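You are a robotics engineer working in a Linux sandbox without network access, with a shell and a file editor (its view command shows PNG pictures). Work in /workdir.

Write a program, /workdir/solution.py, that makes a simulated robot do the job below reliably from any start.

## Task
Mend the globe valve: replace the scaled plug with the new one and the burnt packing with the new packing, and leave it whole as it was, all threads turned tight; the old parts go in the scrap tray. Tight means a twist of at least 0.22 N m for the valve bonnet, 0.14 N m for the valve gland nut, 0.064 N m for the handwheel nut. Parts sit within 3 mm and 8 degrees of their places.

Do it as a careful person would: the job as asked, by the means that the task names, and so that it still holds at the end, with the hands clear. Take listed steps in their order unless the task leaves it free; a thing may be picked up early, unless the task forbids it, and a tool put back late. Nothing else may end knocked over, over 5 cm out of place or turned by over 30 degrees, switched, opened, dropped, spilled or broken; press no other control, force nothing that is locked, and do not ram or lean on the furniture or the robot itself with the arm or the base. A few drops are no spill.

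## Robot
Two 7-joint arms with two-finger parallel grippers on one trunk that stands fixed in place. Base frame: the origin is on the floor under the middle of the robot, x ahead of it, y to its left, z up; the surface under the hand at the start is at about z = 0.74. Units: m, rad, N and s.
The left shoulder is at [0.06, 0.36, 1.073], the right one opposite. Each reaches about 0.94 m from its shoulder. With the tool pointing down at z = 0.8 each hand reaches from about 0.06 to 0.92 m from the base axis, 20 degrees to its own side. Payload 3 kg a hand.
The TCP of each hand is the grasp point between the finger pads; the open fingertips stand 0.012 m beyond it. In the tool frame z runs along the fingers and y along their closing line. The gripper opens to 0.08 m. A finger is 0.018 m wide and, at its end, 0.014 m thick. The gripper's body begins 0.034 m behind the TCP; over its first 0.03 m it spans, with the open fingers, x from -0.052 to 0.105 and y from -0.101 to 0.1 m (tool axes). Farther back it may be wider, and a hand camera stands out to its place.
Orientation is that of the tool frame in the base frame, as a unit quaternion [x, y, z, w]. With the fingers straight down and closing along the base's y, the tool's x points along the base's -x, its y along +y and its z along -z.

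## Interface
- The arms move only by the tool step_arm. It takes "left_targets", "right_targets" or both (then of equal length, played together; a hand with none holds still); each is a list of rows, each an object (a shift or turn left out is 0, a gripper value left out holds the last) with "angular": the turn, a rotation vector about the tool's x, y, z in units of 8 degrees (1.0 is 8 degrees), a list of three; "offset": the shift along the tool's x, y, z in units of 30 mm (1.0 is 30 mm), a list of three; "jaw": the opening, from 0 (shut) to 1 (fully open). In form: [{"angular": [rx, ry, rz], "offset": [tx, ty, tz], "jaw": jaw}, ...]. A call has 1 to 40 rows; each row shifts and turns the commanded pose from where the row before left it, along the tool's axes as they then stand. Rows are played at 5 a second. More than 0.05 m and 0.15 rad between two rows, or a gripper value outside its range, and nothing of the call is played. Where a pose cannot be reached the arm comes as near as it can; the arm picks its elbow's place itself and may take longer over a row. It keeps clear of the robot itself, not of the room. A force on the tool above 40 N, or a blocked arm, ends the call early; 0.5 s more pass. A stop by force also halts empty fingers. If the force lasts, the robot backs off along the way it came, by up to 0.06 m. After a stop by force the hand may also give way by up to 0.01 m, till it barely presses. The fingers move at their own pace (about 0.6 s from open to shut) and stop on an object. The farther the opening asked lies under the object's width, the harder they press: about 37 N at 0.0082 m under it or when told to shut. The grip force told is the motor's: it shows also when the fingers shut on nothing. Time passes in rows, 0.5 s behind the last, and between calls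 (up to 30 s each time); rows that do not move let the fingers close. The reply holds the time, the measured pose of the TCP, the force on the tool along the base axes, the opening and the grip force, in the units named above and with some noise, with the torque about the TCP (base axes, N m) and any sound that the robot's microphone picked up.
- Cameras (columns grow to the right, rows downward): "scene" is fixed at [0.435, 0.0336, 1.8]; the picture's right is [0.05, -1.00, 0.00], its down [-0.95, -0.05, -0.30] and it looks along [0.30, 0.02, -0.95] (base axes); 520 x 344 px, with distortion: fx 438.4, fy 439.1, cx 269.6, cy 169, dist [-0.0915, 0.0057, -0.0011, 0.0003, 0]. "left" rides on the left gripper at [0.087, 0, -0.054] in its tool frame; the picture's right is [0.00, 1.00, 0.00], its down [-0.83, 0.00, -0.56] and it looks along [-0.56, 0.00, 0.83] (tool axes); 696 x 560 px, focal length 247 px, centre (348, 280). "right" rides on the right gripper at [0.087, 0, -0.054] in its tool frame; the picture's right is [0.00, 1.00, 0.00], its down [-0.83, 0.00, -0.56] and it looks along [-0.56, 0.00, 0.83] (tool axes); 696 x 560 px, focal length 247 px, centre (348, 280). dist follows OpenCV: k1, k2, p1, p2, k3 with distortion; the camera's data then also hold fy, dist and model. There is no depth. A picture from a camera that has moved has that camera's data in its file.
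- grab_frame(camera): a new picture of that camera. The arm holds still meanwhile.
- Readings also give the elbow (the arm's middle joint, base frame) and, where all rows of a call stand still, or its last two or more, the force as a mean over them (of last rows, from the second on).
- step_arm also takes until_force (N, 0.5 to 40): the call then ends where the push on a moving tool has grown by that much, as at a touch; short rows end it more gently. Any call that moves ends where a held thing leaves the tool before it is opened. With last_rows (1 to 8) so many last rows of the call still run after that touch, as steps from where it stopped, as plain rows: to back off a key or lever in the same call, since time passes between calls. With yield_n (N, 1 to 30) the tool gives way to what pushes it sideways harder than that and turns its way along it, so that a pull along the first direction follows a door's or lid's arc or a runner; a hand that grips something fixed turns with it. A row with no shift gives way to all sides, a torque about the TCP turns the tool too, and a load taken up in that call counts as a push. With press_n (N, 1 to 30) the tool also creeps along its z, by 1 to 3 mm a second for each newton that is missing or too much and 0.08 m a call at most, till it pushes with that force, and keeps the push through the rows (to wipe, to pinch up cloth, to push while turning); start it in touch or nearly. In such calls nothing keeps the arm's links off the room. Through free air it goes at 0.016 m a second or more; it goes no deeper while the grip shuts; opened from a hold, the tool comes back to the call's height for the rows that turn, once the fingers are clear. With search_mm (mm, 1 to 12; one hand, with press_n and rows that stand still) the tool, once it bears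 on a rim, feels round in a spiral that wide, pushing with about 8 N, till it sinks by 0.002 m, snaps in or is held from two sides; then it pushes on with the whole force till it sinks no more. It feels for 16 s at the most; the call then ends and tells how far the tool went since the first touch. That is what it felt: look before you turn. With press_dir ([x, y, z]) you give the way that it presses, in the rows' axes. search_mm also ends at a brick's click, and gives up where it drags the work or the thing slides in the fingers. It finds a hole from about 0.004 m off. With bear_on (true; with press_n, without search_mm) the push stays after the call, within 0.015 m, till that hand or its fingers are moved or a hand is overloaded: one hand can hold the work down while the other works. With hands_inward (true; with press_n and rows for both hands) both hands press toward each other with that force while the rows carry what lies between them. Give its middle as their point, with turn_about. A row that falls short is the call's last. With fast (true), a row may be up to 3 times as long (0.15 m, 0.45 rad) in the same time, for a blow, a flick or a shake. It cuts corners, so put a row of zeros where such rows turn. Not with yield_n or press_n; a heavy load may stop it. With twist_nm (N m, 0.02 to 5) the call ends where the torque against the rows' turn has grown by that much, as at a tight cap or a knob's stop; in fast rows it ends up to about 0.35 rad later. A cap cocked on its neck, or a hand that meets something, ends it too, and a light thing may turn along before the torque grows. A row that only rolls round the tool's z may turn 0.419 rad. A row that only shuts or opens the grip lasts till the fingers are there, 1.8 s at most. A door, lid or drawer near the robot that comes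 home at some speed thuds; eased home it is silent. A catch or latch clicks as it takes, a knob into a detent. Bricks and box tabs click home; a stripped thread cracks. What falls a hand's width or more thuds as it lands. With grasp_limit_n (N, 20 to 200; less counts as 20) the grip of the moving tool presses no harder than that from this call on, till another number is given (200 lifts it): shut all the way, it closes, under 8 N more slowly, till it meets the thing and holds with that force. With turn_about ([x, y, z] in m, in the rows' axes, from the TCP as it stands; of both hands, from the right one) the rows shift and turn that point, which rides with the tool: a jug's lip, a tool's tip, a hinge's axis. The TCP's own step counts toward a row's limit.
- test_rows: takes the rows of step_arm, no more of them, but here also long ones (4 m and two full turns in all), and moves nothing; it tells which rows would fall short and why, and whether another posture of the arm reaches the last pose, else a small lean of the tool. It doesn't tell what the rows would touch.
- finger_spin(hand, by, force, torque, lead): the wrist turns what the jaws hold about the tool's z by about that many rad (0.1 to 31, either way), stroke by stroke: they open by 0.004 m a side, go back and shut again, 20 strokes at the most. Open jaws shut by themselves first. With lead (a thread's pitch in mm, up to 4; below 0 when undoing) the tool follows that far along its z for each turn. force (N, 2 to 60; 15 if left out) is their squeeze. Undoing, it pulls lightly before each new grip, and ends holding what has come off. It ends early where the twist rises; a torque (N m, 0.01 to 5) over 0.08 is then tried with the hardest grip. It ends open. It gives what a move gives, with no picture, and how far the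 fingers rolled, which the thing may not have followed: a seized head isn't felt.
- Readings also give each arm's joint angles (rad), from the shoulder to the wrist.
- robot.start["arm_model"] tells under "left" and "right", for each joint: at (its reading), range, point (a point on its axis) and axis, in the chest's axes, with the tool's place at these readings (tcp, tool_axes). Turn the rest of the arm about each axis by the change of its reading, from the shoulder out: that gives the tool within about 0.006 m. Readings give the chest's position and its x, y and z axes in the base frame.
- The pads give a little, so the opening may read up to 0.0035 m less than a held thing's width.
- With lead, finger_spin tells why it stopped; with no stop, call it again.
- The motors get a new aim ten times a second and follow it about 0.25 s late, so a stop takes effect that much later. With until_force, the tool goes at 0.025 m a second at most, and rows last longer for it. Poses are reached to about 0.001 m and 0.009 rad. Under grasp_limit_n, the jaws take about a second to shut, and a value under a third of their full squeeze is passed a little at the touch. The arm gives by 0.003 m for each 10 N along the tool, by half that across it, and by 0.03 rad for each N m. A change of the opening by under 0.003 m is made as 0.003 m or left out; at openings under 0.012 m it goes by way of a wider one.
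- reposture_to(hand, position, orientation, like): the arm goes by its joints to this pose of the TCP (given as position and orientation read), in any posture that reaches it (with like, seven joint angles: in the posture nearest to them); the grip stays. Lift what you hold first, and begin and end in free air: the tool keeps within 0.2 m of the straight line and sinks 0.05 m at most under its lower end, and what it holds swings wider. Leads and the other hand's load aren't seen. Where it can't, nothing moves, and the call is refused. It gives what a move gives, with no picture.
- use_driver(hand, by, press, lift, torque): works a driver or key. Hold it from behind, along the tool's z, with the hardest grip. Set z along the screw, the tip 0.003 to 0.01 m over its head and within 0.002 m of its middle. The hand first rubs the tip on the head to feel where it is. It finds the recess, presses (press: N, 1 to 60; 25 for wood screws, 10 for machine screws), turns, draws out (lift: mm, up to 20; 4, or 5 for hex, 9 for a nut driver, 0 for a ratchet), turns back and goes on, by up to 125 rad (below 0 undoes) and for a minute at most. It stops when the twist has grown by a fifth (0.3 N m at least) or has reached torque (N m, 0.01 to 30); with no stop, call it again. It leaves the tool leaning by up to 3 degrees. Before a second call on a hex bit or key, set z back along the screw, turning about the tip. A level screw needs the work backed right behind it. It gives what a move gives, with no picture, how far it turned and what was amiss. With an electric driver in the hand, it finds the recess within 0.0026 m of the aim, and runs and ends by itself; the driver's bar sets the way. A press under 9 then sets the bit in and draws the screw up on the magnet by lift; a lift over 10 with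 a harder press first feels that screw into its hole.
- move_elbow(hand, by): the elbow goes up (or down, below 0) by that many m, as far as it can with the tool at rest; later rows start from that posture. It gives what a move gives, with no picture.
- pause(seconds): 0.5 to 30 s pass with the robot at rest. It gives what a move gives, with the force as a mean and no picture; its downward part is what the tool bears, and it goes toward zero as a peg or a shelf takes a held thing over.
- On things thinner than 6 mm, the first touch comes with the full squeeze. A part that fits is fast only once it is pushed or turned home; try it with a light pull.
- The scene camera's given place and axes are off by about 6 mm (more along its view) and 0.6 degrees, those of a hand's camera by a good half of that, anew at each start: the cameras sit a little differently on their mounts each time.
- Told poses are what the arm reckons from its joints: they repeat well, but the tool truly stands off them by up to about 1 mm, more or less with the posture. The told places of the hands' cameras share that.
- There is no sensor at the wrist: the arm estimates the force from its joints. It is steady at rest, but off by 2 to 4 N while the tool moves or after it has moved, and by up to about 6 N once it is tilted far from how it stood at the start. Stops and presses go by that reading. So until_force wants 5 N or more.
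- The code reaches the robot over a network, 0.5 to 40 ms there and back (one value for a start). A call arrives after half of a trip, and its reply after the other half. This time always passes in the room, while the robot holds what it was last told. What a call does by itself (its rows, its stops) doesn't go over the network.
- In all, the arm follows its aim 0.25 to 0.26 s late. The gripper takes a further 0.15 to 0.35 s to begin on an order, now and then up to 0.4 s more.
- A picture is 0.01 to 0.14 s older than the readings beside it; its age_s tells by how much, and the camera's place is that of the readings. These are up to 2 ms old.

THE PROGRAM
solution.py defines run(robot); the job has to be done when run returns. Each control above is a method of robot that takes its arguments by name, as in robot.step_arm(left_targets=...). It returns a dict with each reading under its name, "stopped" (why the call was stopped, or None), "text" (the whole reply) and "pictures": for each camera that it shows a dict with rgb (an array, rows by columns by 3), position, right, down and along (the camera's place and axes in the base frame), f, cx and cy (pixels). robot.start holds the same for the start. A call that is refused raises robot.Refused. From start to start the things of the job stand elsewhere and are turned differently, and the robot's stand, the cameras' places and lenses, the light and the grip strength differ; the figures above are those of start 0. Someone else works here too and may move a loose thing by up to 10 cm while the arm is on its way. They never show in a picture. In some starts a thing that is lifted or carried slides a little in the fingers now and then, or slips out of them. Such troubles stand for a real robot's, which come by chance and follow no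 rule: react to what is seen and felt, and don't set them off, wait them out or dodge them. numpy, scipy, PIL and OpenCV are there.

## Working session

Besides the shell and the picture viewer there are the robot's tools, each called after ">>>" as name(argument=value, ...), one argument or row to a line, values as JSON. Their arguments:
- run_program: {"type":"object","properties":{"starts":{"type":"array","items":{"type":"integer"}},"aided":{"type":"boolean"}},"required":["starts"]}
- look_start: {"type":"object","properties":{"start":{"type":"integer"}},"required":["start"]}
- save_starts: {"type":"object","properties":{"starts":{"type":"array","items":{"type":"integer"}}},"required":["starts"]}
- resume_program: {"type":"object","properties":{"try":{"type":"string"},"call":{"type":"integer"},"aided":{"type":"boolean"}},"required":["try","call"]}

Start 0 reads:
time: 0.0
left_position: [0.5265, 0.1903, 1.1193]
left_orientation: [0.0, 1.0, 0.0, 0.0]
left_contact_force: [0.1, 0.1, 0.0]
left_moment: [-0.01, 0.01, 0.0]
left_opening: 0.0801
left_finger_force: 0.1
left_joint angles: [0.25, -0.187, 0.093, 2.154, 0.019, 1.175, 0.333]
left_elbow: [0.0791, 0.3471, 1.3989]
right_position: [0.5538, -0.1607, 1.1598]
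right_orientation: [0.0, 1.0, 0.0, -0.001]
right_contact_force: [0.0, 0.0, 0.0]
right_moment: [0.01, 0.01, 0.0]
right_opening: 0.0801
right_finger_force: 0.0
right_joint angles: [0.283, -0.093, 0.096, 1.948, 0.01, 1.288, 0.375]
right_elbow: [0.1081, -0.3379, 1.395]
chest position: [-0.0001, -0.0, 1.073]
chest axes: [[1.0, 0.0004, 0.0], [-0.0004, 1.0, 0.0], [0.0, 0.0, 1.0]]
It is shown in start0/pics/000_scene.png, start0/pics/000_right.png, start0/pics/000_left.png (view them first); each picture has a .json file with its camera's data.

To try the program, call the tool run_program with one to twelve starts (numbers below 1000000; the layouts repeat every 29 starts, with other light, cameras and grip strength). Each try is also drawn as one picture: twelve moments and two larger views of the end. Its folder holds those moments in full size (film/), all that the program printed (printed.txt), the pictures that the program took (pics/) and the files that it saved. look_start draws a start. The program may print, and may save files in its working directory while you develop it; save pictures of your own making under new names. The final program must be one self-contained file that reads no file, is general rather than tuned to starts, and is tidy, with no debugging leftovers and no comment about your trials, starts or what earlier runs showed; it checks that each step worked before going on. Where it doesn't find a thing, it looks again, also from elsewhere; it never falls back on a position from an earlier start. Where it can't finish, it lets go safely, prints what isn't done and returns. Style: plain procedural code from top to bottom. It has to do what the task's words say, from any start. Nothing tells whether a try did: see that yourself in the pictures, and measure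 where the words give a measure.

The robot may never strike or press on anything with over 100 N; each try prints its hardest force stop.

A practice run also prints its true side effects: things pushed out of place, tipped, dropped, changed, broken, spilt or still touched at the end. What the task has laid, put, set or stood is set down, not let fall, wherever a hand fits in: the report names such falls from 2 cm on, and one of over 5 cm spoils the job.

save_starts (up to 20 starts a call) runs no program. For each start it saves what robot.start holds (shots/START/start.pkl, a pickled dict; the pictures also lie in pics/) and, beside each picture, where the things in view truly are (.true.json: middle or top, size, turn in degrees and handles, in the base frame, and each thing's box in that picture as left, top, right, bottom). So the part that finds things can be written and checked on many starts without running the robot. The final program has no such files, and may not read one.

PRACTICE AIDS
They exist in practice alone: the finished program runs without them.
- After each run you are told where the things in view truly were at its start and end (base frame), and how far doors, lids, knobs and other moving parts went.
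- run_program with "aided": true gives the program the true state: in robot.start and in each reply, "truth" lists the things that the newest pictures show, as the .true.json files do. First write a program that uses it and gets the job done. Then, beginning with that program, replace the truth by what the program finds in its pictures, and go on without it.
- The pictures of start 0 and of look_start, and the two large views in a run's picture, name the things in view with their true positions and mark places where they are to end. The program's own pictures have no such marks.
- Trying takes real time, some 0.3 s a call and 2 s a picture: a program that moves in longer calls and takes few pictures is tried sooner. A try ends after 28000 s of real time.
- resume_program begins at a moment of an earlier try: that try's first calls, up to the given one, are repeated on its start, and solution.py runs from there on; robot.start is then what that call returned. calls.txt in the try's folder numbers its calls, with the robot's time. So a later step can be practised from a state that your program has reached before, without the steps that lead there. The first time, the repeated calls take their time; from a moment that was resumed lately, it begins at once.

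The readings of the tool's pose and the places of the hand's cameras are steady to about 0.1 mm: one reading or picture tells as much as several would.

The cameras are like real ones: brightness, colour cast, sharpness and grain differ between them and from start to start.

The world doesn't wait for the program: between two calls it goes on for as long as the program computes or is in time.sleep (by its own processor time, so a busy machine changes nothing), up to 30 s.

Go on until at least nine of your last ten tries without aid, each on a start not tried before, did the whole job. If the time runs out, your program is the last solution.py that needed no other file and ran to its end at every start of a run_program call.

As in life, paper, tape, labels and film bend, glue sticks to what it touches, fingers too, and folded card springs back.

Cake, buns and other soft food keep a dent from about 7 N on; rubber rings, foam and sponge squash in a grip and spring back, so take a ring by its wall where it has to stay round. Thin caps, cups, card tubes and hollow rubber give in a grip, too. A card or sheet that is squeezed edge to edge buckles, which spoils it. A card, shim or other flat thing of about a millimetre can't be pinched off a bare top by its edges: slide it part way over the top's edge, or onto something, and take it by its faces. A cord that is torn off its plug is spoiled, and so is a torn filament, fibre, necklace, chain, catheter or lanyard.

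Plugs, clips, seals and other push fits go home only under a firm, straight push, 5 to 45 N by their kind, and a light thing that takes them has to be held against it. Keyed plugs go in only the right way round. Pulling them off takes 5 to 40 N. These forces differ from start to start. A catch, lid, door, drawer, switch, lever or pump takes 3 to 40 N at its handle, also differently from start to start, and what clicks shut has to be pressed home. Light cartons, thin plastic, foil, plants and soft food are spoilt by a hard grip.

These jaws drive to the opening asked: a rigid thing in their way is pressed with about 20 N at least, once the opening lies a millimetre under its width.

```bash
cd /workdir && ls -laR . | head -50 && cat start0/pics/*.json && nproc && free -g && python3 -c "import cv2, scipy, numpy; print(cv2.__version__, scipy.__version__, numpy.__version__)"; python3 --version
```

```text
.:
total 16
drwxr-xr-x  4 agent agent 4096 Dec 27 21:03 .
drwxr-xr-x 22 root  root  4096 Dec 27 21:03 ..
drwxr-xr-x  2 agent agent 4096 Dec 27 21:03 pics
drwxr-xr-x  3 agent agent 4096 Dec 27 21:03 start0

./pics:
total 8
drwxr-xr-x 2 agent agent 4096 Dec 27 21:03 .
drwxr-xr-x 4 agent agent 4096 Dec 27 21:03 ..

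./start0:
total 12
drwxr-xr-x 3 agent agent 4096 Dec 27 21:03 .
drwxr-xr-x 4 agent agent 4096 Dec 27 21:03 ..
drwxr-xr-x 2 agent agent 4096 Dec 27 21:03 pics

./start0/pics:
total 1340
drwxr-xr-x 2 agent agent   4096 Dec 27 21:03 .
drwxr-xr-x 3 agent agent   4096 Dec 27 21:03 ..
-rw-r--r-- 1 agent agent    196 Jan  1  1970 000_left.json
-rw-r--r-- 1 agent agent 502569 Jan  1  1970 000_left.png
-rw-r--r-- 1 agent agent    194 Jan  1  1970 000_right.json
-rw-r--r-- 1 agent agent 565896 Jan  1  1970 000_right.png
-rw-r--r-- 1 agent agent    272 Jan  1  1970 000_scene.json
-rw-r--r-- 1 agent agent 274939 Jan  1  1970 000_scene.png
{"position": [0.4396, 0.1902, 1.1723], "right": [0.0004, 1.0, 0.0001], "down": [0.8274, -0.0003, 0.5615], "along": [0.5615, -0.0001, -0.8274], "f": 247.2, "cx": 348.0, "cy": 280.0, "age_s": 0.093}{"position": [0.4654, -0.1611, 1.2135], "right": [-0.0006, 1.0, 0.0006], "down": [0.828, 0.0001, 0.5607], "along": [0.5607, 0.0008, -0.828], "f": 247.2, "cx": 348.0, "cy": 280.0, "age_s": 0.116}{"position": [0.435, 0.0336, 1.8], "right": [0.051, -0.9987, 0.0], "down": [-0.9537, -0.0487, -0.2968], "along": [0.2964, 0.0151, -0.9549], "f": 438.4, "cx": 269.6, "cy": 169.0, "fy": 439.1, "dist": [-0.0915, 0.0057, -0.0011, 0.0003, 0], "model": "radial", "age_s": 0.103}2
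               total        used        free      shared  buff/cache   available
Mem:               3           0           3           0           0           3
Swap:              0           0           0
4.12.0 1.16.1 2.3.5
Python 3.13.15
```

View /workdir/start0/pics/000_scene.png

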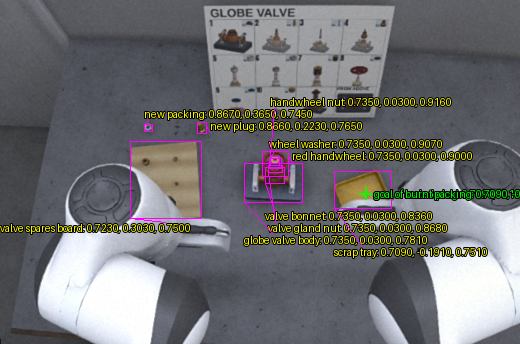

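View /workdir/start0/pics/000_right.png

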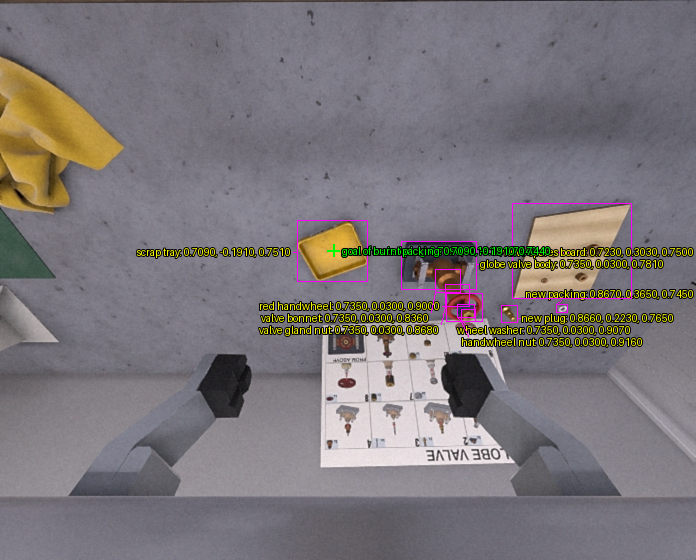

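View /workdir/start0/pics/000_left.png

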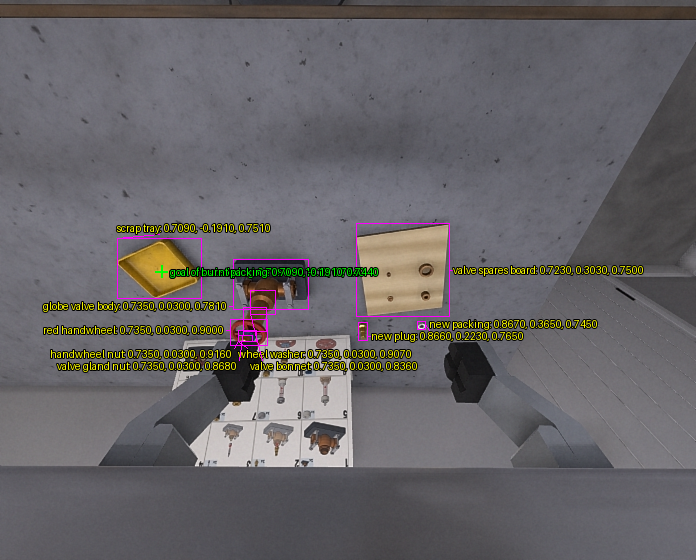

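>>> save_starts(
  starts=[0,1,2,3,4,5,6,7,8,9,10,11,12,13,14],
)

```text
shots/0: start.pkl, pics/000_scene.true.json, pics/000_right.true.json, pics/000_left.true.json
shots/1: start.pkl, pics/000_scene.true.json, pics/000_right.true.json, pics/000_left.true.json
shots/2: start.pkl, pics/000_scene.true.json, pics/000_right.true.json, pics/000_left.true.json
shots/3: start.pkl, pics/000_scene.true.json, pics/000_right.true.json, pics/000_left.true.json
shots/4: start.pkl, pics/000_scene.true.json, pics/000_right.true.json, pics/000_left.true.json
shots/5: start.pkl, pics/000_scene.true.json, pics/000_right.true.json, pics/000_left.true.json
shots/6: start.pkl, pics/000_scene.true.json, pics/000_right.true.json, pics/000_left.true.json
shots/7: start.pkl, pics/000_scene.true.json, pics/000_right.true.json, pics/000_left.true.json
shots/8: start.pkl, pics/000_scene.true.json, pics/000_right.true.json, pics/000_left.true.json
shots/9: start.pkl, pics/000_scene.true.json, pics/000_right.true.json, pics/000_left.true.json
shots/10: start.pkl, pics/000_scene.true.json, pics/000_right.true.json, pics/000_left.true.json
shots/11: start.pkl, pics/000_scene.true.json, pics/000_right.true.json, pics/000_left.true.json
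shots/12: start.pkl, pics/000_scene.true.json, pics/000_right.true.json, pics/000_left.true.json
shots/13: start.pkl, pics/000_scene.true.json, pics/000_right.true.json, pics/000_left.true.json
shots/14: start.pkl, pics/000_scene.true.json, pics/000_right.true.json, pics/000_left.true.json
```

>>> save_starts(
  starts=[15,16,17,18,19,20,21,22,23,24,25,26,27,28],
)

```text
shots/15: start.pkl, pics/000_scene.true.json, pics/000_right.true.json, pics/000_left.true.json
shots/16: start.pkl, pics/000_scene.true.json, pics/000_right.true.json, pics/000_left.true.json
shots/17: start.pkl, pics/000_scene.true.json, pics/000_right.true.json, pics/000_left.true.json
shots/18: start.pkl, pics/000_scene.true.json, pics/000_right.true.json, pics/000_left.true.json
shots/19: start.pkl, pics/000_scene.true.json, pics/000_right.true.json, pics/000_left.true.json
shots/20: start.pkl, pics/000_scene.true.json, pics/000_right.true.json, pics/000_left.true.json
shots/21: start.pkl, pics/000_scene.true.json, pics/000_right.true.json, pics/000_left.true.json
shots/22: start.pkl, pics/000_scene.true.json, pics/000_right.true.json, pics/000_left.true.json
shots/23: start.pkl, pics/000_scene.true.json, pics/000_right.true.json, pics/000_left.true.json
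shots/24: start.pkl, pics/000_scene.true.json, pics/000_right.true.json, pics/000_left.true.json
shots/25: start.pkl, pics/000_scene.true.json, pics/000_right.true.json, pics/000_left.true.json
shots/26: start.pkl, pics/000_scene.true.json, pics/000_right.true.json, pics/000_left.true.json
shots/27: start.pkl, pics/000_scene.true.json, pics/000_right.true.json, pics/000_left.true.json
shots/28: start.pkl, pics/000_scene.true.json, pics/000_right.true.json, pics/000_left.true.json
```

```bash
cd /workdir && ls -R shots/0 && cat shots/0/pics/000_scene.true.json && python3 -c "
import pickle
d=pickle.load(open('shots/0/start.pkl','rb'))
for k,v in d.items():
    if k=='pictures':
        for c,p in v.items(): print(c,{a:(b if a!='rgb' else b.shape) for a,b in p.items()})
    else: print(k,':',v)
"
```

```text
shots/0:
pics
start.pkl

shots/0/pics:
000_left.json
000_left.png
000_left.true.json
000_right.json
000_right.png
000_right.true.json
000_scene.json
000_scene.png
000_scene.true.json
{"time_s": 0.0, "things": [{"name": "new plug", "centre": [0.866, 0.223, 0.765], "size": [0.021, 0.021, 0.05], "yaw": -129.0, "tilt": 0, "foot_top_z": [0.74, 0.79], "box": [197, 122, 206, 133]}, {"name": "new packing", "centre": [0.867, 0.365, 0.745], "size": [0.017, 0.017, 0.011], "yaw": -106.0, "tilt": 0, "foot_top_z": [0.74, 0.751], "box": [144, 124, 152, 131]}, {"name": "red handwheel", "centre": [0.735, 0.03, 0.9], "size": [0.054, 0.054, 0.01], "yaw": -90.0, "tilt": 0, "foot_top_z": [0.895, 0.905], "box": [262, 151, 288, 176]}, {"name": "wheel washer", "centre": [0.735, 0.03, 0.907], "size": [0.025, 0.025, 0.004], "yaw": -90.0, "tilt": 0, "foot_top_z": [0.905, 0.909], "box": [269, 158, 281, 168]}, {"name": "valve bonnet", "centre": [0.735, 0.03, 0.836], "size": [0.041, 0.041, 0.048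], "yaw": -90.0, "tilt": 0, "foot_top_z": [0.812, 0.86], "box": [265, 167, 284, 183]}, {"name": "valve gland nut", "centre": [0.735, 0.03, 0.868], "size": [0.029, 0.029, 0.032], "yaw": -90.0, "tilt": 0, "foot_top_z": [0.852, 0.884], "box": [268, 165, 282, 172]}, {"name": "handwheel nut", "centre": [0.735, 0.03, 0.916], "size": [0.017, 0.017, 0.013], "yaw": -90.0, "tilt": 0, "foot_top_z": [0.909, 0.922], "box": [270, 156, 279, 165]}, {"name": "globe scrap", "top": [0.709, -0.191, 0.744], "size": [0.114, 0.094], "yaw": -68.0}, {"name": "valve spares board", "centre": [0.723, 0.303, 0.75], "size": [0.17, 0.2, 0.021], "yaw": -81.0, "tilt": 0, "foot_top_z": [0.74, 0.761], "box": [130, 141, 201, 218]}, {"name": "globe valve body", "centre": [0.735, 0.03, 0.781], "size": [0.14, 0.09, 0.082], "yaw": -90.0, "tilt": 0, "foot_top_z": [0.74, 0.822], "box": [244, 163, 302, 202]}, {"name": "scrap tray", "centre": [0.709, -0.191, 0.751], "size": [0.12, 0.1, 0.022], "yaw": -68.0, "tilt": 0, "foot_top_z": [0.74, 0.762], "box": [334, 171, 391, 208]}]}stopped : None
text : time: 0.0
left_position: [0.5265, 0.1903, 1.1193]
left_orientation: [0.0, 1.0, 0.0, 0.0]
left_contact_force: [0.1, 0.1, 0.0]
left_moment: [-0.01, 0.01, 0.0]
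left_opening: 0.0801
left_finger_force: 0.1
left_joint angles: [0.25, -0.187, 0.093, 2.154, 0.019, 1.175, 0.333]
left_elbow: [0.0791, 0.3471, 1.3989]
right_position: [0.5538, -0.1607, 1.1598]
right_orientation: [0.0, 1.0, 0.0, -0.001]
right_contact_force: [0.0, 0.0, 0.0]
right_moment: [0.01, 0.01, 0.0]
right_opening: 0.0801
right_finger_force: 0.0
right_joint angles: [0.283, -0.093, 0.096, 1.948, 0.01, 1.288, 0.375]
right_elbow: [0.1081, -0.3379, 1.395]
chest position: [-0.0001, -0.0, 1.073]
chest axes: [[1.0, 0.0004, 0.0], [-0.0004, 1.0, 0.0], [0.0, 0.0, 1.0]]
time : 0.0
left_position : [0.5265, 0.1903, 1.1193]
left_orientation : [0.0, 1.0, 0.0, 0.0]
left_contact_force : [0.1, 0.1, 0.0]
left_moment : [-0.01, 0.01, 0.0]
left_opening : 0.0801
left_finger_force : 0.1
left_joint angles : [0.25, -0.187, 0.093, 2.154, 0.019, 1.175, 0.333]
left_elbow : [0.0791, 0.3471, 1.3989]
right_position : [0.5538, -0.1607, 1.1598]
right_orientation : [0.0, 1.0, 0.0, -0.001]
right_contact_force : [0.0, 0.0, 0.0]
right_moment : [0.01, 0.01, 0.0]
right_opening : 0.0801
right_finger_force : 0.0
right_joint angles : [0.283, -0.093, 0.096, 1.948, 0.01, 1.288, 0.375]
right_elbow : [0.1081, -0.3379, 1.395]
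chest position : [-0.0001, -0.0, 1.073]
chest axes : [[1.0, 0.0004, 0.0], [-0.0004, 1.0, 0.0], [0.0, 0.0, 1.0]]
scene {'position': array([0.435 , 0.0336, 1.8   ]), 'right': array([ 0.051 , -0.9987,  0.    ]), 'down': array([-0.9537, -0.0487, -0.2968]), 'along': array([ 0.2964,  0.0151, -0.9549]), 'f': 438.4, 'cx': 269.6, 'cy': 169.0, 'fy': 439.1, 'dist': array([-0.0915,  0.0057, -0.0011,  0.0003,  0.    ]), 'model': 'radial', 'age_s': 0.103, 'rgb': (344, 520, 3)}
right {'position': array([ 0.4654, -0.1611,  1.2135]), 'right': array([-6.e-04,  1.e+00,  6.e-04]), 'down': array([8.280e-01, 1.000e-04, 5.607e-01]), 'along': array([ 5.607e-01,  8.000e-04, -8.280e-01]), 'f': 247.2, 'cx': 348.0, 'cy': 280.0, 'age_s': 0.116, 'rgb': (560, 696, 3)}
left {'position': array([0.4396, 0.1902, 1.1723]), 'right': array([4.e-04, 1.e+00, 1.e-04]), 'down': array([ 8.274e-01, -3.000e-04,  5.615e-01]), 'along': array([ 5.615e-01, -1.000e-04, -8.274e-01]), 'f': 247.2, 'cx': 348.0, 'cy': 280.0, 'age_s': 0.093, 'rgb': (560, 696, 3)}
arm_model : {'left': {'at': [0.25011, -0.18692, 0.09285, 2.15426, 0.01902, 1.17408, 0.33336], 'range': [[-2.86234, 2.86234], [-1.72788, 1.72788], [-2.86234, 2.86234], [0.10472, 3.03687], [-2.86234, 2.86234], [-0.57596, 3.12414], [-3.64774, 2.07694]], 'point': [[0.06, 0.36, 0.0], [0.06, 0.36, 0.0], [0.0031, 0.3745, 0.3105], [0.0794, 0.3472, 0.3258], [0.4436, 0.2191, 0.2533], [0.4436, 0.2191, 0.2533], [0.5266, 0.1902, 0.1463]], 'axis': [[0.0, 0.0, -1.0], [0.2476, 0.9689, 0.0], [0.1801, -0.046, -0.9826], [0.3347, 0.9422, 0.0172], [-0.8712, 0.3024, 0.3868], [0.3278, 0.9447, -0.0004], [0.0006, 0.0002, 1.0]], 'slides': [False, False, False, False, False, False, False], 'tcp': [0.5266, 0.1902, 0.0463], 'tool_axes': [[-1.0, 0.0006, 0.0006], [0.0006, 1.0, -0.0002], [-0.0006,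 -0.0002, -1.0]]}, 'right': {'at': [0.28327, -0.09285, 0.09582, 1.94744, 0.0103, 1.28788, 0.37559], 'range': [[-2.86234, 2.86234], [-1.72788, 1.72788], [-2.86234, 2.86234], [0.10472, 3.03687], [-2.86234, 2.86234], [-0.57596, 3.12414], [-3.64774, 2.07694]], 'point': [[0.06, -0.36, 0.0], [0.06, -0.36, 0.0], [0.0319, -0.3682, 0.3146], [0.1082, -0.3378, 0.3223], [0.4722, -0.1932, 0.2938], [0.4722, -0.1932, 0.2938], [0.5539, -0.1608, 0.1866]], 'axis': [[0.0, 0.0, 1.0], [-0.2795, 0.9601, 0.0], [-0.089, -0.0259, 0.9957], [-0.3697, 0.9291, -0.0089], [0.8928, 0.3525, -0.2804], [-0.367, 0.9302, 0.001], [-0.0016, 0.0005, -1.0]], 'slides': [False, False, False, False, False, False, False], 'tcp': [0.5538, -0.1608, 0.0866], 'tool_axes': [[-1.0, -0.0002, 0.0016], [-0.0002, 1.0, 0.0005], [-0.0016, 0.0005, -1.0]]}}
```

```bash
cd /workdir && python3 -c "
import json
for s in range(29):
    T={}
    for c in ['scene','left','right']:
        for t in json.load(open(f'shots/{s}/pics/000_{c}.true.json'))['things']:
            T[t['name']]=t
    print('---',s)
    for n,t in sorted(T.items()):
        if n in ('new plug','new packing','globe valve body','scrap tray','valve spares board','handwheel nut') or n not in ('red handwheel','wheel washer','valve bonnet','valve gland nut','globe scrap'):
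            print('  ',n,t.get('centre',t.get('top')),t['size'],t['yaw'],t.get('tilt'),t.get('foot_top_z'))
"
```

```text
--- 0
   globe valve body [0.735, 0.03, 0.781] [0.14, 0.09, 0.082] -90.0 0 [0.74, 0.822]
   handwheel nut [0.735, 0.03, 0.916] [0.017, 0.017, 0.013] -90.0 0 [0.909, 0.922]
   new packing [0.867, 0.365, 0.745] [0.017, 0.017, 0.011] -106.0 0 [0.74, 0.751]
   new plug [0.866, 0.223, 0.765] [0.021, 0.021, 0.05] -129.0 0 [0.74, 0.79]
   scrap tray [0.709, -0.191, 0.751] [0.12, 0.1, 0.022] -68.0 0 [0.74, 0.762]
   valve spares board [0.723, 0.303, 0.75] [0.17, 0.2, 0.021] -81.0 0 [0.74, 0.761]
--- 1
   globe valve body [0.635, -0.02, 0.781] [0.14, 0.09, 0.082] -90.0 0 [0.74, 0.822]
   handwheel nut [0.635, -0.02, 0.916] [0.017, 0.017, 0.013] -90.0 0 [0.909, 0.922]
   new packing [0.648, 0.367, 0.745] [0.017, 0.017, 0.011] 31.0 0 [0.74, 0.751]
   new plug [0.574, 0.22, 0.774] [0.021, 0.021, 0.05] 75.0 0 [0.749, 0.799]
   scrap tray [0.661, -0.273, 0.751] [0.12, 0.1, 0.022] -114.0 0 [0.74, 0.762]
   valve spares board [0.622, 0.217, 0.75] [0.17, 0.2, 0.021] -85.0 0 [0.74, 0.761]
--- 2
   globe valve body [0.635, 0.03, 0.781] [0.14, 0.09, 0.082] -90.0 0 [0.74, 0.822]
   handwheel nut [0.635, 0.03, 0.916] [0.017, 0.017, 0.013] -90.0 0 [0.909, 0.922]
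   new packing [0.726, 0.356, 0.754] [0.017, 0.017, 0.011] 167.0 0 [0.749, 0.76]
   new plug [0.761, 0.09, 0.765] [0.021, 0.021, 0.05] -78.0 0 [0.74, 0.79]
   scrap tray [0.659, -0.198, 0.751] [0.12, 0.1, 0.022] -100.0 0 [0.74, 0.762]
   valve spares board [0.644, 0.311, 0.75] [0.17, 0.2, 0.021] -74.0 0 [0.74, 0.761]
   valve spindle [0.635, 0.03, 0.87] [0.018, 0.018, 0.092] -90.0 0 [0.824, 0.915]
--- 3
   handwheel nut [0.735, 0.08, 0.916] [0.017, 0.017, 0.013] -90.0 0 [0.909, 0.922]
   new packing [0.908, 0.369, 0.745] [0.017, 0.017, 0.011] 25.0 0 [0.74, 0.751]
   new plug [0.679, 0.36, 0.774] [0.021, 0.021, 0.05] 156.0 0 [0.749, 0.799]
   scrap tray [0.745, -0.167, 0.751] [0.12, 0.1, 0.022] -54.0 0 [0.74, 0.762]
--- 4
   globe valve body [0.685, 0.03, 0.781] [0.14, 0.09, 0.082] -90.0 0 [0.74, 0.822]
   handwheel nut [0.685, 0.03, 0.916] [0.017, 0.017, 0.013] -90.0 0 [0.909, 0.922]
   new packing [0.576, 0.137, 0.745] [0.017, 0.017, 0.011] 3.0 0 [0.74, 0.751]
   new plug [0.821, 0.319, 0.765] [0.021, 0.021, 0.05] 92.0 0 [0.74, 0.79]
   scrap tray [0.716, -0.218, 0.751] [0.12, 0.1, 0.022] -74.0 0 [0.74, 0.762]
   valve spares board [0.661, 0.311, 0.75] [0.17, 0.2, 0.021] -102.0 0 [0.74, 0.761]
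   valve spindle [0.685, 0.03, 0.87] [0.018, 0.018, 0.092] -90.0 0 [0.824, 0.915]
--- 5
   handwheel nut [0.635, 0.03, 0.916] [0.017, 0.017, 0.013] -90.0 0 [0.909, 0.922]
   new packing [0.696, 0.257, 0.754] [0.017, 0.017, 0.011] -51.0 0 [0.749, 0.76]
   new plug [0.723, 0.392, 0.774] [0.021, 0.021, 0.05] 55.0 0 [0.749, 0.799]
--- 6
   globe valve body [0.635, 0.03, 0.781] [0.14, 0.09, 0.082] -90.0 0 [0.74, 0.822]
   handwheel nut [0.635, 0.03, 0.916] [0.017, 0.017, 0.013] -90.0 0 [0.909, 0.922]
   new packing [0.791, 0.272, 0.745] [0.017, 0.017, 0.011] -124.0 0 [0.74, 0.751]
   new plug [0.68, 0.356, 0.774] [0.021, 0.021, 0.05] 134.0 0 [0.749, 0.799]
   scrap tray [0.668, -0.178, 0.751] [0.12, 0.1, 0.022] -69.0 0 [0.74, 0.762]
   valve spares board [0.641, 0.28, 0.75] [0.17, 0.2, 0.021] -96.0 0 [0.74, 0.761]
--- 7
   globe valve body [0.635, -0.02, 0.781] [0.14, 0.09, 0.082] -90.0 0 [0.74, 0.822]
   handwheel nut [0.635, -0.02, 0.916] [0.017, 0.017, 0.013] -90.0 0 [0.909, 0.922]
   new packing [0.755, 0.268, 0.745] [0.017, 0.017, 0.011] 64.0 0 [0.74, 0.751]
   new plug [0.574, 0.202, 0.774] [0.021, 0.021, 0.05] -107.0 0 [0.749, 0.799]
   scrap tray [0.608, -0.223, 0.751] [0.12, 0.1, 0.022] -89.0 0 [0.74, 0.762]
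   valve spares board [0.613, 0.218, 0.75] [0.17, 0.2, 0.021] -92.0 0 [0.74, 0.761]
   valve spindle [0.635, -0.02, 0.87] [0.018, 0.018, 0.092] -90.0 0 [0.824, 0.915]
--- 8
   handwheel nut [0.685, -0.12, 0.916] [0.017, 0.017, 0.013] -90.0 0 [0.909, 0.922]
   new packing [0.773, -0.044, 0.745] [0.017, 0.017, 0.011] -161.0 0 [0.74, 0.751]
   new plug [0.832, 0.174, 0.765] [0.021, 0.021, 0.05] 71.0 0 [0.74, 0.79]
   valve spares board [0.66, 0.164, 0.75] [0.17, 0.2, 0.021] -98.0 0 [0.74, 0.761]
--- 9
   handwheel nut [0.685, -0.07, 0.916] [0.017, 0.017, 0.013] -90.0 0 [0.909, 0.922]
   new packing [0.583, 0.041, 0.745] [0.017, 0.017, 0.011] -4.0 0 [0.74, 0.751]
   new plug [0.637, 0.198, 0.774] [0.021, 0.021, 0.05] -159.0 0 [0.749, 0.799]
   valve spares board [0.69, 0.188, 0.75] [0.17, 0.2, 0.021] -88.0 0 [0.74, 0.761]
--- 10
   globe valve body [0.685, -0.12, 0.781] [0.14, 0.09, 0.082] -90.0 0 [0.74, 0.822]
   handwheel nut [0.685, -0.12, 0.916] [0.017, 0.017, 0.013] -90.0 0 [0.909, 0.922]
   new packing [0.83, 0.114, 0.745] [0.017, 0.017, 0.011] -127.0 180 [0.74, 0.751]
   new plug [0.695, 0.234, 0.765] [0.021, 0.021, 0.05] -91.0 0 [0.74, 0.79]
   valve spares board [0.695, 0.12, 0.75] [0.17, 0.2, 0.021] -90.0 0 [0.74, 0.761]
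   valve spindle [0.685, -0.12, 0.87] [0.018, 0.018, 0.092] -90.0 0 [0.824, 0.915]
--- 11
   globe valve body [0.685, -0.07, 0.781] [0.14, 0.09, 0.082] -90.0 0 [0.74, 0.822]
   handwheel nut [0.685, -0.07, 0.916] [0.017, 0.017, 0.013] -90.0 0 [0.909, 0.922]
   new packing [0.6, -0.051, 0.745] [0.017, 0.017, 0.011] 22.0 0 [0.74, 0.751]
   new plug [0.77, 0.205, 0.774] [0.021, 0.021, 0.05] 21.0 0 [0.749, 0.799]
   scrap tray [0.712, -0.275, 0.751] [0.12, 0.1, 0.022] -69.0 0 [0.74, 0.762]
--- 12
   handwheel nut [0.735, -0.07, 0.916] [0.017, 0.017, 0.013] -90.0 0 [0.909, 0.922]
   new packing [0.884, 0.23, 0.749] [0.017, 0.017, 0.011] 89.0 90 [0.737, 0.761]
   new plug [0.744, 0.284, 0.765] [0.021, 0.021, 0.05] -152.0 0 [0.74, 0.79]
   valve spares board [0.766, 0.165, 0.75] [0.17, 0.2, 0.021] -93.0 0 [0.74, 0.761]
--- 13
   globe valve body [0.635, -0.02, 0.781] [0.14, 0.09, 0.082] -90.0 0 [0.74, 0.822]
   handwheel nut [0.635, -0.02, 0.916] [0.017, 0.017, 0.013] -90.0 0 [0.909, 0.922]
   new packing [0.586, 0.223, 0.754] [0.017, 0.017, 0.011] 32.0 0 [0.749, 0.76]
   new plug [0.72, 0.233, 0.774] [0.021, 0.021, 0.05] -163.0 0 [0.749, 0.799]
   scrap tray [0.618, -0.271, 0.751] [0.12, 0.1, 0.022] -80.0 0 [0.74, 0.762]
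   valve spares board [0.634, 0.237, 0.75] [0.17, 0.2, 0.021] -85.0 0 [0.74, 0.761]
   valve spindle [0.635, -0.02, 0.87] [0.018, 0.018, 0.092] -90.0 0 [0.824, 0.915]
--- 14
   globe valve body [0.635, 0.08, 0.781] [0.14, 0.09, 0.082] -90.0 0 [0.74, 0.822]
   handwheel nut [0.635, 0.08, 0.916] [0.017, 0.017, 0.013] -90.0 0 [0.909, 0.922]
   new packing [0.71, 0.199, 0.745] [0.017, 0.017, 0.011] 65.0 0 [0.74, 0.751]
   new plug [0.726, 0.152, 0.765] [0.021, 0.021, 0.05] 87.0 0 [0.74, 0.79]
   scrap tray [0.6, -0.125, 0.751] [0.12, 0.1, 0.022] -72.0 0 [0.74, 0.762]
   valve spares board [0.639, 0.368, 0.75] [0.17, 0.2, 0.021] -75.0 0 [0.74, 0.761]
--- 15
   globe valve body [0.635, -0.02, 0.781] [0.14, 0.09, 0.082] -90.0 0 [0.74, 0.822]
   handwheel nut [0.635, -0.02, 0.916] [0.017, 0.017, 0.013] -90.0 0 [0.909, 0.922]
   new packing [0.734, 0.066, 0.745] [0.017, 0.017, 0.011] 39.0 0 [0.74, 0.751]
   new plug [0.686, 0.215, 0.774] [0.021, 0.021, 0.05] -44.0 0 [0.749, 0.799]
   scrap tray [0.621, -0.259, 0.751] [0.12, 0.1, 0.022] -86.0 0 [0.74, 0.762]
   valve spares board [0.651, 0.237, 0.75] [0.17, 0.2, 0.021] -94.0 0 [0.74, 0.761]
   valve spindle [0.635, -0.02, 0.87] [0.018, 0.018, 0.092] -90.0 0 [0.824, 0.915]
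--- 16
   handwheel nut [0.635, 0.08, 0.916] [0.017, 0.017, 0.013] -90.0 0 [0.909, 0.922]
   new packing [0.573, 0.277, 0.754] [0.017, 0.017, 0.011] -62.0 0 [0.749, 0.76]
   new plug [0.772, 0.203, 0.765] [0.021, 0.021, 0.05] 64.0 0 [0.74, 0.79]
   scrap tray [0.604, -0.204, 0.751] [0.12, 0.1, 0.022] -62.0 0 [0.74, 0.762]
   valve spares board [0.631, 0.318, 0.75] [0.17, 0.2, 0.021] -84.0 0 [0.74, 0.761]
--- 17
   handwheel nut [0.685, -0.12, 0.916] [0.017, 0.017, 0.013] -90.0 0 [0.909, 0.922]
   new packing [0.588, -0.042, 0.745] [0.017, 0.017, 0.011] 144.0 0 [0.74, 0.751]
   new plug [0.813, 0.214, 0.774] [0.021, 0.021, 0.05] 110.0 0 [0.749, 0.799]
--- 18
   handwheel nut [0.785, -0.07, 0.916] [0.017, 0.017, 0.013] -90.0 0 [0.909, 0.922]
   new packing [0.84, 0.29, 0.745] [0.017, 0.017, 0.011] 157.0 180 [0.74, 0.751]
   new plug [0.831, 0.306, 0.765] [0.021, 0.021, 0.05] -101.0 0 [0.74, 0.79]
   scrap tray [0.753, -0.339, 0.751] [0.12, 0.1, 0.022] -79.0 0 [0.74, 0.762]
   valve spares board [0.793, 0.173, 0.75] [0.17, 0.2, 0.021] -86.0 0 [0.74, 0.761]
--- 19
   globe valve body [0.635, -0.07, 0.781] [0.14, 0.09, 0.082] -90.0 0 [0.74, 0.822]
   handwheel nut [0.635, -0.07, 0.916] [0.017, 0.017, 0.013] -90.0 0 [0.909, 0.922]
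   new packing [0.471, 0.004, 0.745] [0.017, 0.017, 0.011] -41.0 0 [0.74, 0.751]
   new plug [0.752, 0.045, 0.765] [0.021, 0.021, 0.05] -112.0 0 [0.74, 0.79]
   scrap tray [0.651, -0.316, 0.751] [0.12, 0.1, 0.022] -80.0 0 [0.74, 0.762]
   valve spares board [0.623, 0.213, 0.75] [0.17, 0.2, 0.021] -105.0 0 [0.74, 0.761]
--- 20
   globe valve body [0.685, 0.03, 0.781] [0.14, 0.09, 0.082] -90.0 0 [0.74, 0.822]
   handwheel nut [0.685, 0.03, 0.916] [0.017, 0.017, 0.013] -90.0 0 [0.909, 0.922]
   new packing [0.793, 0.376, 0.749] [0.017, 0.017, 0.011] -24.0 90 [0.737, 0.761]
   new plug [0.758, 0.151, 0.765] [0.021, 0.021, 0.05] -65.0 0 [0.74, 0.79]
   scrap tray [0.704, -0.181, 0.751] [0.12, 0.1, 0.022] -88.0 0 [0.74, 0.762]
--- 21
   globe valve body [0.635, -0.12, 0.781] [0.14, 0.09, 0.082] -90.0 0 [0.74, 0.822]
   globe valve leaflet [0.886, -0.129, 0.873] [0.42, 0.193, 0.265] -84.0 0 [0.74, 1.005]
   handwheel nut [0.635, -0.12, 0.916] [0.017, 0.017, 0.013] -90.0 0 [0.909, 0.922]
   new packing [0.725, 0.106, 0.754] [0.017, 0.017, 0.011] -102.0 0 [0.749, 0.76]
   new plug [0.757, 0.224, 0.765] [0.021, 0.021, 0.05] -112.0 0 [0.74, 0.79]
   scrap tray [0.66, -0.32, 0.751] [0.12, 0.1, 0.022] -82.0 0 [0.74, 0.762]
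   valve spares board [0.634, 0.137, 0.75] [0.17, 0.2, 0.021] -87.0 0 [0.74, 0.761]
--- 22
   globe valve body [0.635, -0.07, 0.781] [0.14, 0.09, 0.082] -90.0 0 [0.74, 0.822]
   handwheel nut [0.635, -0.07, 0.916] [0.017, 0.017, 0.013] -90.0 0 [0.909, 0.922]
   new packing [0.679, 0.112, 0.754] [0.017, 0.017, 0.011] -38.0 0 [0.749, 0.76]
   new plug [0.696, 0.06, 0.765] [0.021, 0.021, 0.05] -164.0 0 [0.74, 0.79]
   scrap tray [0.623, -0.298, 0.751] [0.12, 0.1, 0.022] -80.0 0 [0.74, 0.762]
   valve spares board [0.645, 0.17, 0.75] [0.17, 0.2, 0.021] -90.0 0 [0.74, 0.761]
--- 23
   handwheel nut [0.685, 0.03, 0.916] [0.017, 0.017, 0.013] -90.0 0 [0.909, 0.922]
   new packing [0.789, 0.139, 0.745] [0.017, 0.017, 0.011] 153.0 0 [0.74, 0.751]
   new plug [0.733, 0.137, 0.765] [0.021, 0.021, 0.05] -2.0 0 [0.74, 0.79]
--- 24
   handwheel nut [0.735, 0.03, 0.916] [0.017, 0.017, 0.013] -90.0 0 [0.909, 0.922]
   new packing [0.572, 0.085, 0.745] [0.017, 0.017, 0.011] -3.0 0 [0.74, 0.751]
   new plug [0.823, 0.229, 0.753] [0.021, 0.021, 0.05] 172.0 79 [0.734, 0.771]
--- 25
   handwheel nut [0.635, -0.07, 0.916] [0.017, 0.017, 0.013] -90.0 0 [0.909, 0.922]
   new packing [0.695, 0.105, 0.754] [0.017, 0.017, 0.011] 59.0 0 [0.749, 0.76]
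   new plug [0.603, 0.105, 0.753] [0.021, 0.021, 0.05] -12.0 78 [0.736, 0.769]
   scrap tray [0.648, -0.301, 0.751] [0.12, 0.1, 0.022] -70.0 0 [0.74, 0.762]
   valve spares board [0.631, 0.196, 0.75] [0.17, 0.2, 0.021] -108.0 0 [0.74, 0.761]
--- 26
   handwheel nut [0.635, -0.07, 0.916] [0.017, 0.017, 0.013] -90.0 0 [0.909, 0.922]
   new packing [0.546, -0.04, 0.745] [0.017, 0.017, 0.011] -50.0 0 [0.74, 0.751]
   new plug [0.763, 0.191, 0.765] [0.021, 0.021, 0.05] -47.0 0 [0.74, 0.79]
   scrap tray [0.602, -0.317, 0.751] [0.12, 0.1, 0.022] -108.0 0 [0.74, 0.762]
   valve spares board [0.622, 0.166, 0.75] [0.17, 0.2, 0.021] -99.0 0 [0.74, 0.761]
--- 27
   handwheel nut [0.685, 0.03, 0.916] [0.017, 0.017, 0.013] -90.0 0 [0.909, 0.922]
   new packing [0.741, 0.401, 0.754] [0.017, 0.017, 0.011] 47.0 0 [0.749, 0.76]
   new plug [0.642, 0.289, 0.774] [0.021, 0.021, 0.05] -141.0 0 [0.749, 0.799]
   scrap tray [0.689, -0.211, 0.751] [0.12, 0.1, 0.022] -93.0 0 [0.74, 0.762]
   valve spindle [0.685, 0.03, 0.87] [0.018, 0.018, 0.092] -90.0 0 [0.824, 0.915]
--- 28
   globe valve body [0.635, -0.02, 0.781] [0.14, 0.09, 0.082] -90.0 0 [0.74, 0.822]
   handwheel nut [0.635, -0.02, 0.916] [0.017, 0.017, 0.013] -90.0 0 [0.909, 0.922]
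   new packing [0.79, 0.329, 0.745] [0.017, 0.017, 0.011] 147.0 0 [0.74, 0.751]
   new plug [0.702, 0.151, 0.774] [0.021, 0.021, 0.05] 86.0 0 [0.749, 0.799]
   valve spares board [0.637, 0.225, 0.75] [0.17, 0.2, 0.021] -90.0 0 [0.74, 0.761]
```

```bash
cd /workdir && python3 -c "
import pickle, numpy as np
from PIL import Image
ims=[]
for s in range(29):
    d=pickle.load(open(f'shots/{s}/start.pkl','rb'))
    ims.append(d['pictures']['scene']['rgb'])
    print(s,d['pictures']['scene']['rgb'].shape,d['pictures']['left']['rgb'].shape,d['pictures']['left']['f'],d['pictures']['right']['f'],d['pictures']['scene']['position'],d['left_position'],d['right_position'],d['chest position'])
for k in range(3):
    W=Image.new('RGB',(520*3,344*4))
    for i,im in enumerate(ims[k*12:k*12+12]):
        W.paste(Image.fromarray(im),(520*(i%3),344*(i//3)))
    W.save(f'pics/scenes{k}.png')
"
```

```text
0 (344, 520, 3) (560, 696, 3) 247.2 247.2 [0.435  0.0336 1.8   ] [0.5265, 0.1903, 1.1193] [0.5538, -0.1607, 1.1598] [-0.0001, -0.0, 1.073]
1 (344, 520, 3) (560, 696, 3) 247.2 247.2 [ 0.3616 -0.1393  1.8456] [0.6082, 0.2277, 1.1816] [0.4989, -0.2653, 1.1129] [-0.0001, -0.0, 1.073]
2 (344, 520, 3) (560, 696, 3) 247.2 247.2 [0.0728 0.5739 1.4097] [0.641, 0.2118, 1.1814] [0.5592, -0.1735, 1.1325] [-0.0, 0.0, 1.073]
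3 (344, 520, 3) (560, 696, 3) 247.2 247.2 [ 0.2214 -0.5469  1.4296] [0.5685, 0.2599, 1.1734] [0.627, -0.227, 1.1434] [0.0001, -0.0, 1.073]
4 (344, 520, 3) (560, 696, 3) 247.2 247.2 [0.3552 0.0205 1.7829] [0.6211, 0.3078, 1.1473] [0.5983, -0.1918, 1.1238] [-0.0, 0.0001, 1.0729]
5 (344, 520, 3) (560, 696, 3) 247.2 247.2 [-1.1000e-03  6.5170e-01  1.1195e+00] [0.444, 0.2808, 1.152] [0.6165, -0.2759, 1.1929] [0.0001, 0.0001, 1.0731]
6 (344, 520, 3) (560, 696, 3) 247.2 247.2 [0.1874 0.7989 1.1311] [0.5703, 0.2403, 1.1512] [0.5486, -0.2293, 1.1724] [-0.0001, 0.0001, 1.0731]
7 (344, 520, 3) (560, 696, 3) 247.2 247.2 [ 0.278  -0.1267  1.7635] [0.5908, 0.2001, 1.1281] [0.5487, -0.1887, 1.1272] [-0.0, 0.0001, 1.0731]
8 (344, 520, 3) (560, 696, 3) 247.2 247.2 [ 0.4465 -0.0475  1.7828] [0.605, 0.1548, 1.1743] [0.4611, -0.2794, 1.1905] [-0.0001, -0.0001, 1.0731]
9 (344, 520, 3) (560, 696, 3) 247.2 247.2 [ 0.3197 -0.1899  1.7561] [0.4896, 0.1565, 1.1159] [0.5615, -0.3794, 1.1609] [0.0001, 0.0, 1.073]
10 (344, 520, 3) (560, 696, 3) 247.2 247.2 [ 0.0978 -0.6847  1.1773] [0.626, 0.0973, 1.1242] [0.5936, -0.3604, 1.1911] [-0.0001, -0.0001, 1.073]
11 (344, 520, 3) (560, 696, 3) 247.2 247.2 [ 0.1441 -0.6752  1.2289] [0.6334, 0.2744, 1.1868] [0.599, -0.3434, 1.1096] [0.0001, 0.0001, 1.0729]
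12 (344, 520, 3) (560, 696, 3) 247.2 247.2 [ 0.1147 -0.5961  1.2444] [0.6127, 0.1792, 1.147] [0.6063, -0.2491, 1.2008] [-0.0001, -0.0001, 1.0728]
13 (344, 520, 3) (560, 696, 3) 247.2 247.2 [-0.1255 -0.7449  1.5888] [0.5529, 0.1668, 1.1615] [0.5609, -0.2697, 1.1002] [-0.0002, -0.0001, 1.073]
14 (344, 520, 3) (560, 696, 3) 247.2 247.2 [0.3821 0.2497 1.7367] [0.5087, 0.2974, 1.108] [0.549, -0.2109, 1.1224] [-0.0002, 0.0001, 1.0732]
15 (344, 520, 3) (560, 696, 3) 247.2 247.2 [ 0.3804 -0.0123  1.7693] [0.6246, 0.2442, 1.1134] [0.4851, -0.2043, 1.154] [-0.0, 0.0, 1.0731]
16 (344, 520, 3) (560, 696, 3) 247.2 247.2 [0.3489 0.0866 1.765 ] [0.4911, 0.3196, 1.1431] [0.6812, -0.1443, 1.1522] [-0.0001, 0.0002, 1.0731]
17 (344, 520, 3) (560, 696, 3) 247.2 247.2 [ 0.4411 -0.5397  1.6633] [0.6533, 0.1246, 1.1913] [0.4207, -0.3081, 1.1753] [-0.0, -0.0001, 1.0731]
18 (344, 520, 3) (560, 696, 3) 247.2 247.2 [0.4958 0.0528 1.8212] [0.5455, 0.2251, 1.0991] [0.5716, -0.2966, 1.1443] [0.0001, 0.0, 1.0729]
19 (344, 520, 3) (560, 696, 3) 247.2 247.2 [ 0.1582 -0.9999  1.6082] [0.5115, 0.1788, 1.1019] [0.449, -0.2747, 1.1167] [0.0001, -0.0002, 1.073]
20 (344, 520, 3) (560, 696, 3) 247.2 247.2 [0.1674 0.7463 1.1854] [0.5709, 0.3043, 1.1782] [0.5631, -0.2328, 1.0952] [-0.0, -0.0001, 1.0729]
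21 (344, 520, 3) (560, 696, 3) 247.2 247.2 [0.2506 0.5232 1.4783] [0.6491, 0.1352, 1.1885] [0.6101, -0.3018, 1.1281] [0.0, -0.0, 1.0729]
22 (344, 520, 3) (560, 696, 3) 247.2 247.2 [ 0.3702 -0.0325  1.7383] [0.5187, 0.1356, 1.1216] [0.564, -0.3267, 1.1117] [0.0, -0.0001, 1.0732]
23 (344, 520, 3) (560, 696, 3) 247.2 247.2 [0.4414 0.0896 1.7354] [0.4709, 0.2104, 1.1704] [0.5077, -0.2513, 1.1797] [0.0002, 0.0, 1.073]
24 (344, 520, 3) (560, 696, 3) 247.2 247.2 [0.5031 0.0721 1.7835] [0.5279, 0.2769, 1.202] [0.5027, -0.1936, 1.1604] [0.0003, 0.0001, 1.0732]
25 (344, 520, 3) (560, 696, 3) 247.2 247.2 [ 0.3234 -0.0693  1.7948] [0.6133, 0.2458, 1.1762] [0.5884, -0.3335, 1.137] [0.0001, 0.0, 1.0729]
26 (344, 520, 3) (560, 696, 3) 247.2 247.2 [ 0.321  -0.1761  1.753 ] [0.5933, 0.1423, 1.1606] [0.5849, -0.3374, 1.1676] [0.0001, 0.0001, 1.073]
27 (344, 520, 3) (560, 696, 3) 247.2 247.2 [ 0.3313 -0.1026  1.7796] [0.4685, 0.2271, 1.1814] [0.6479, -0.21, 1.1543] [0.0, -0.0, 1.073]
28 (344, 520, 3) (560, 696, 3) 247.2 247.2 [0.3822 0.0085 1.8403] [0.5443, 0.2276, 1.1001] [0.4671, -0.2568, 1.1844] [0.0001, -0.0001, 1.073]
```

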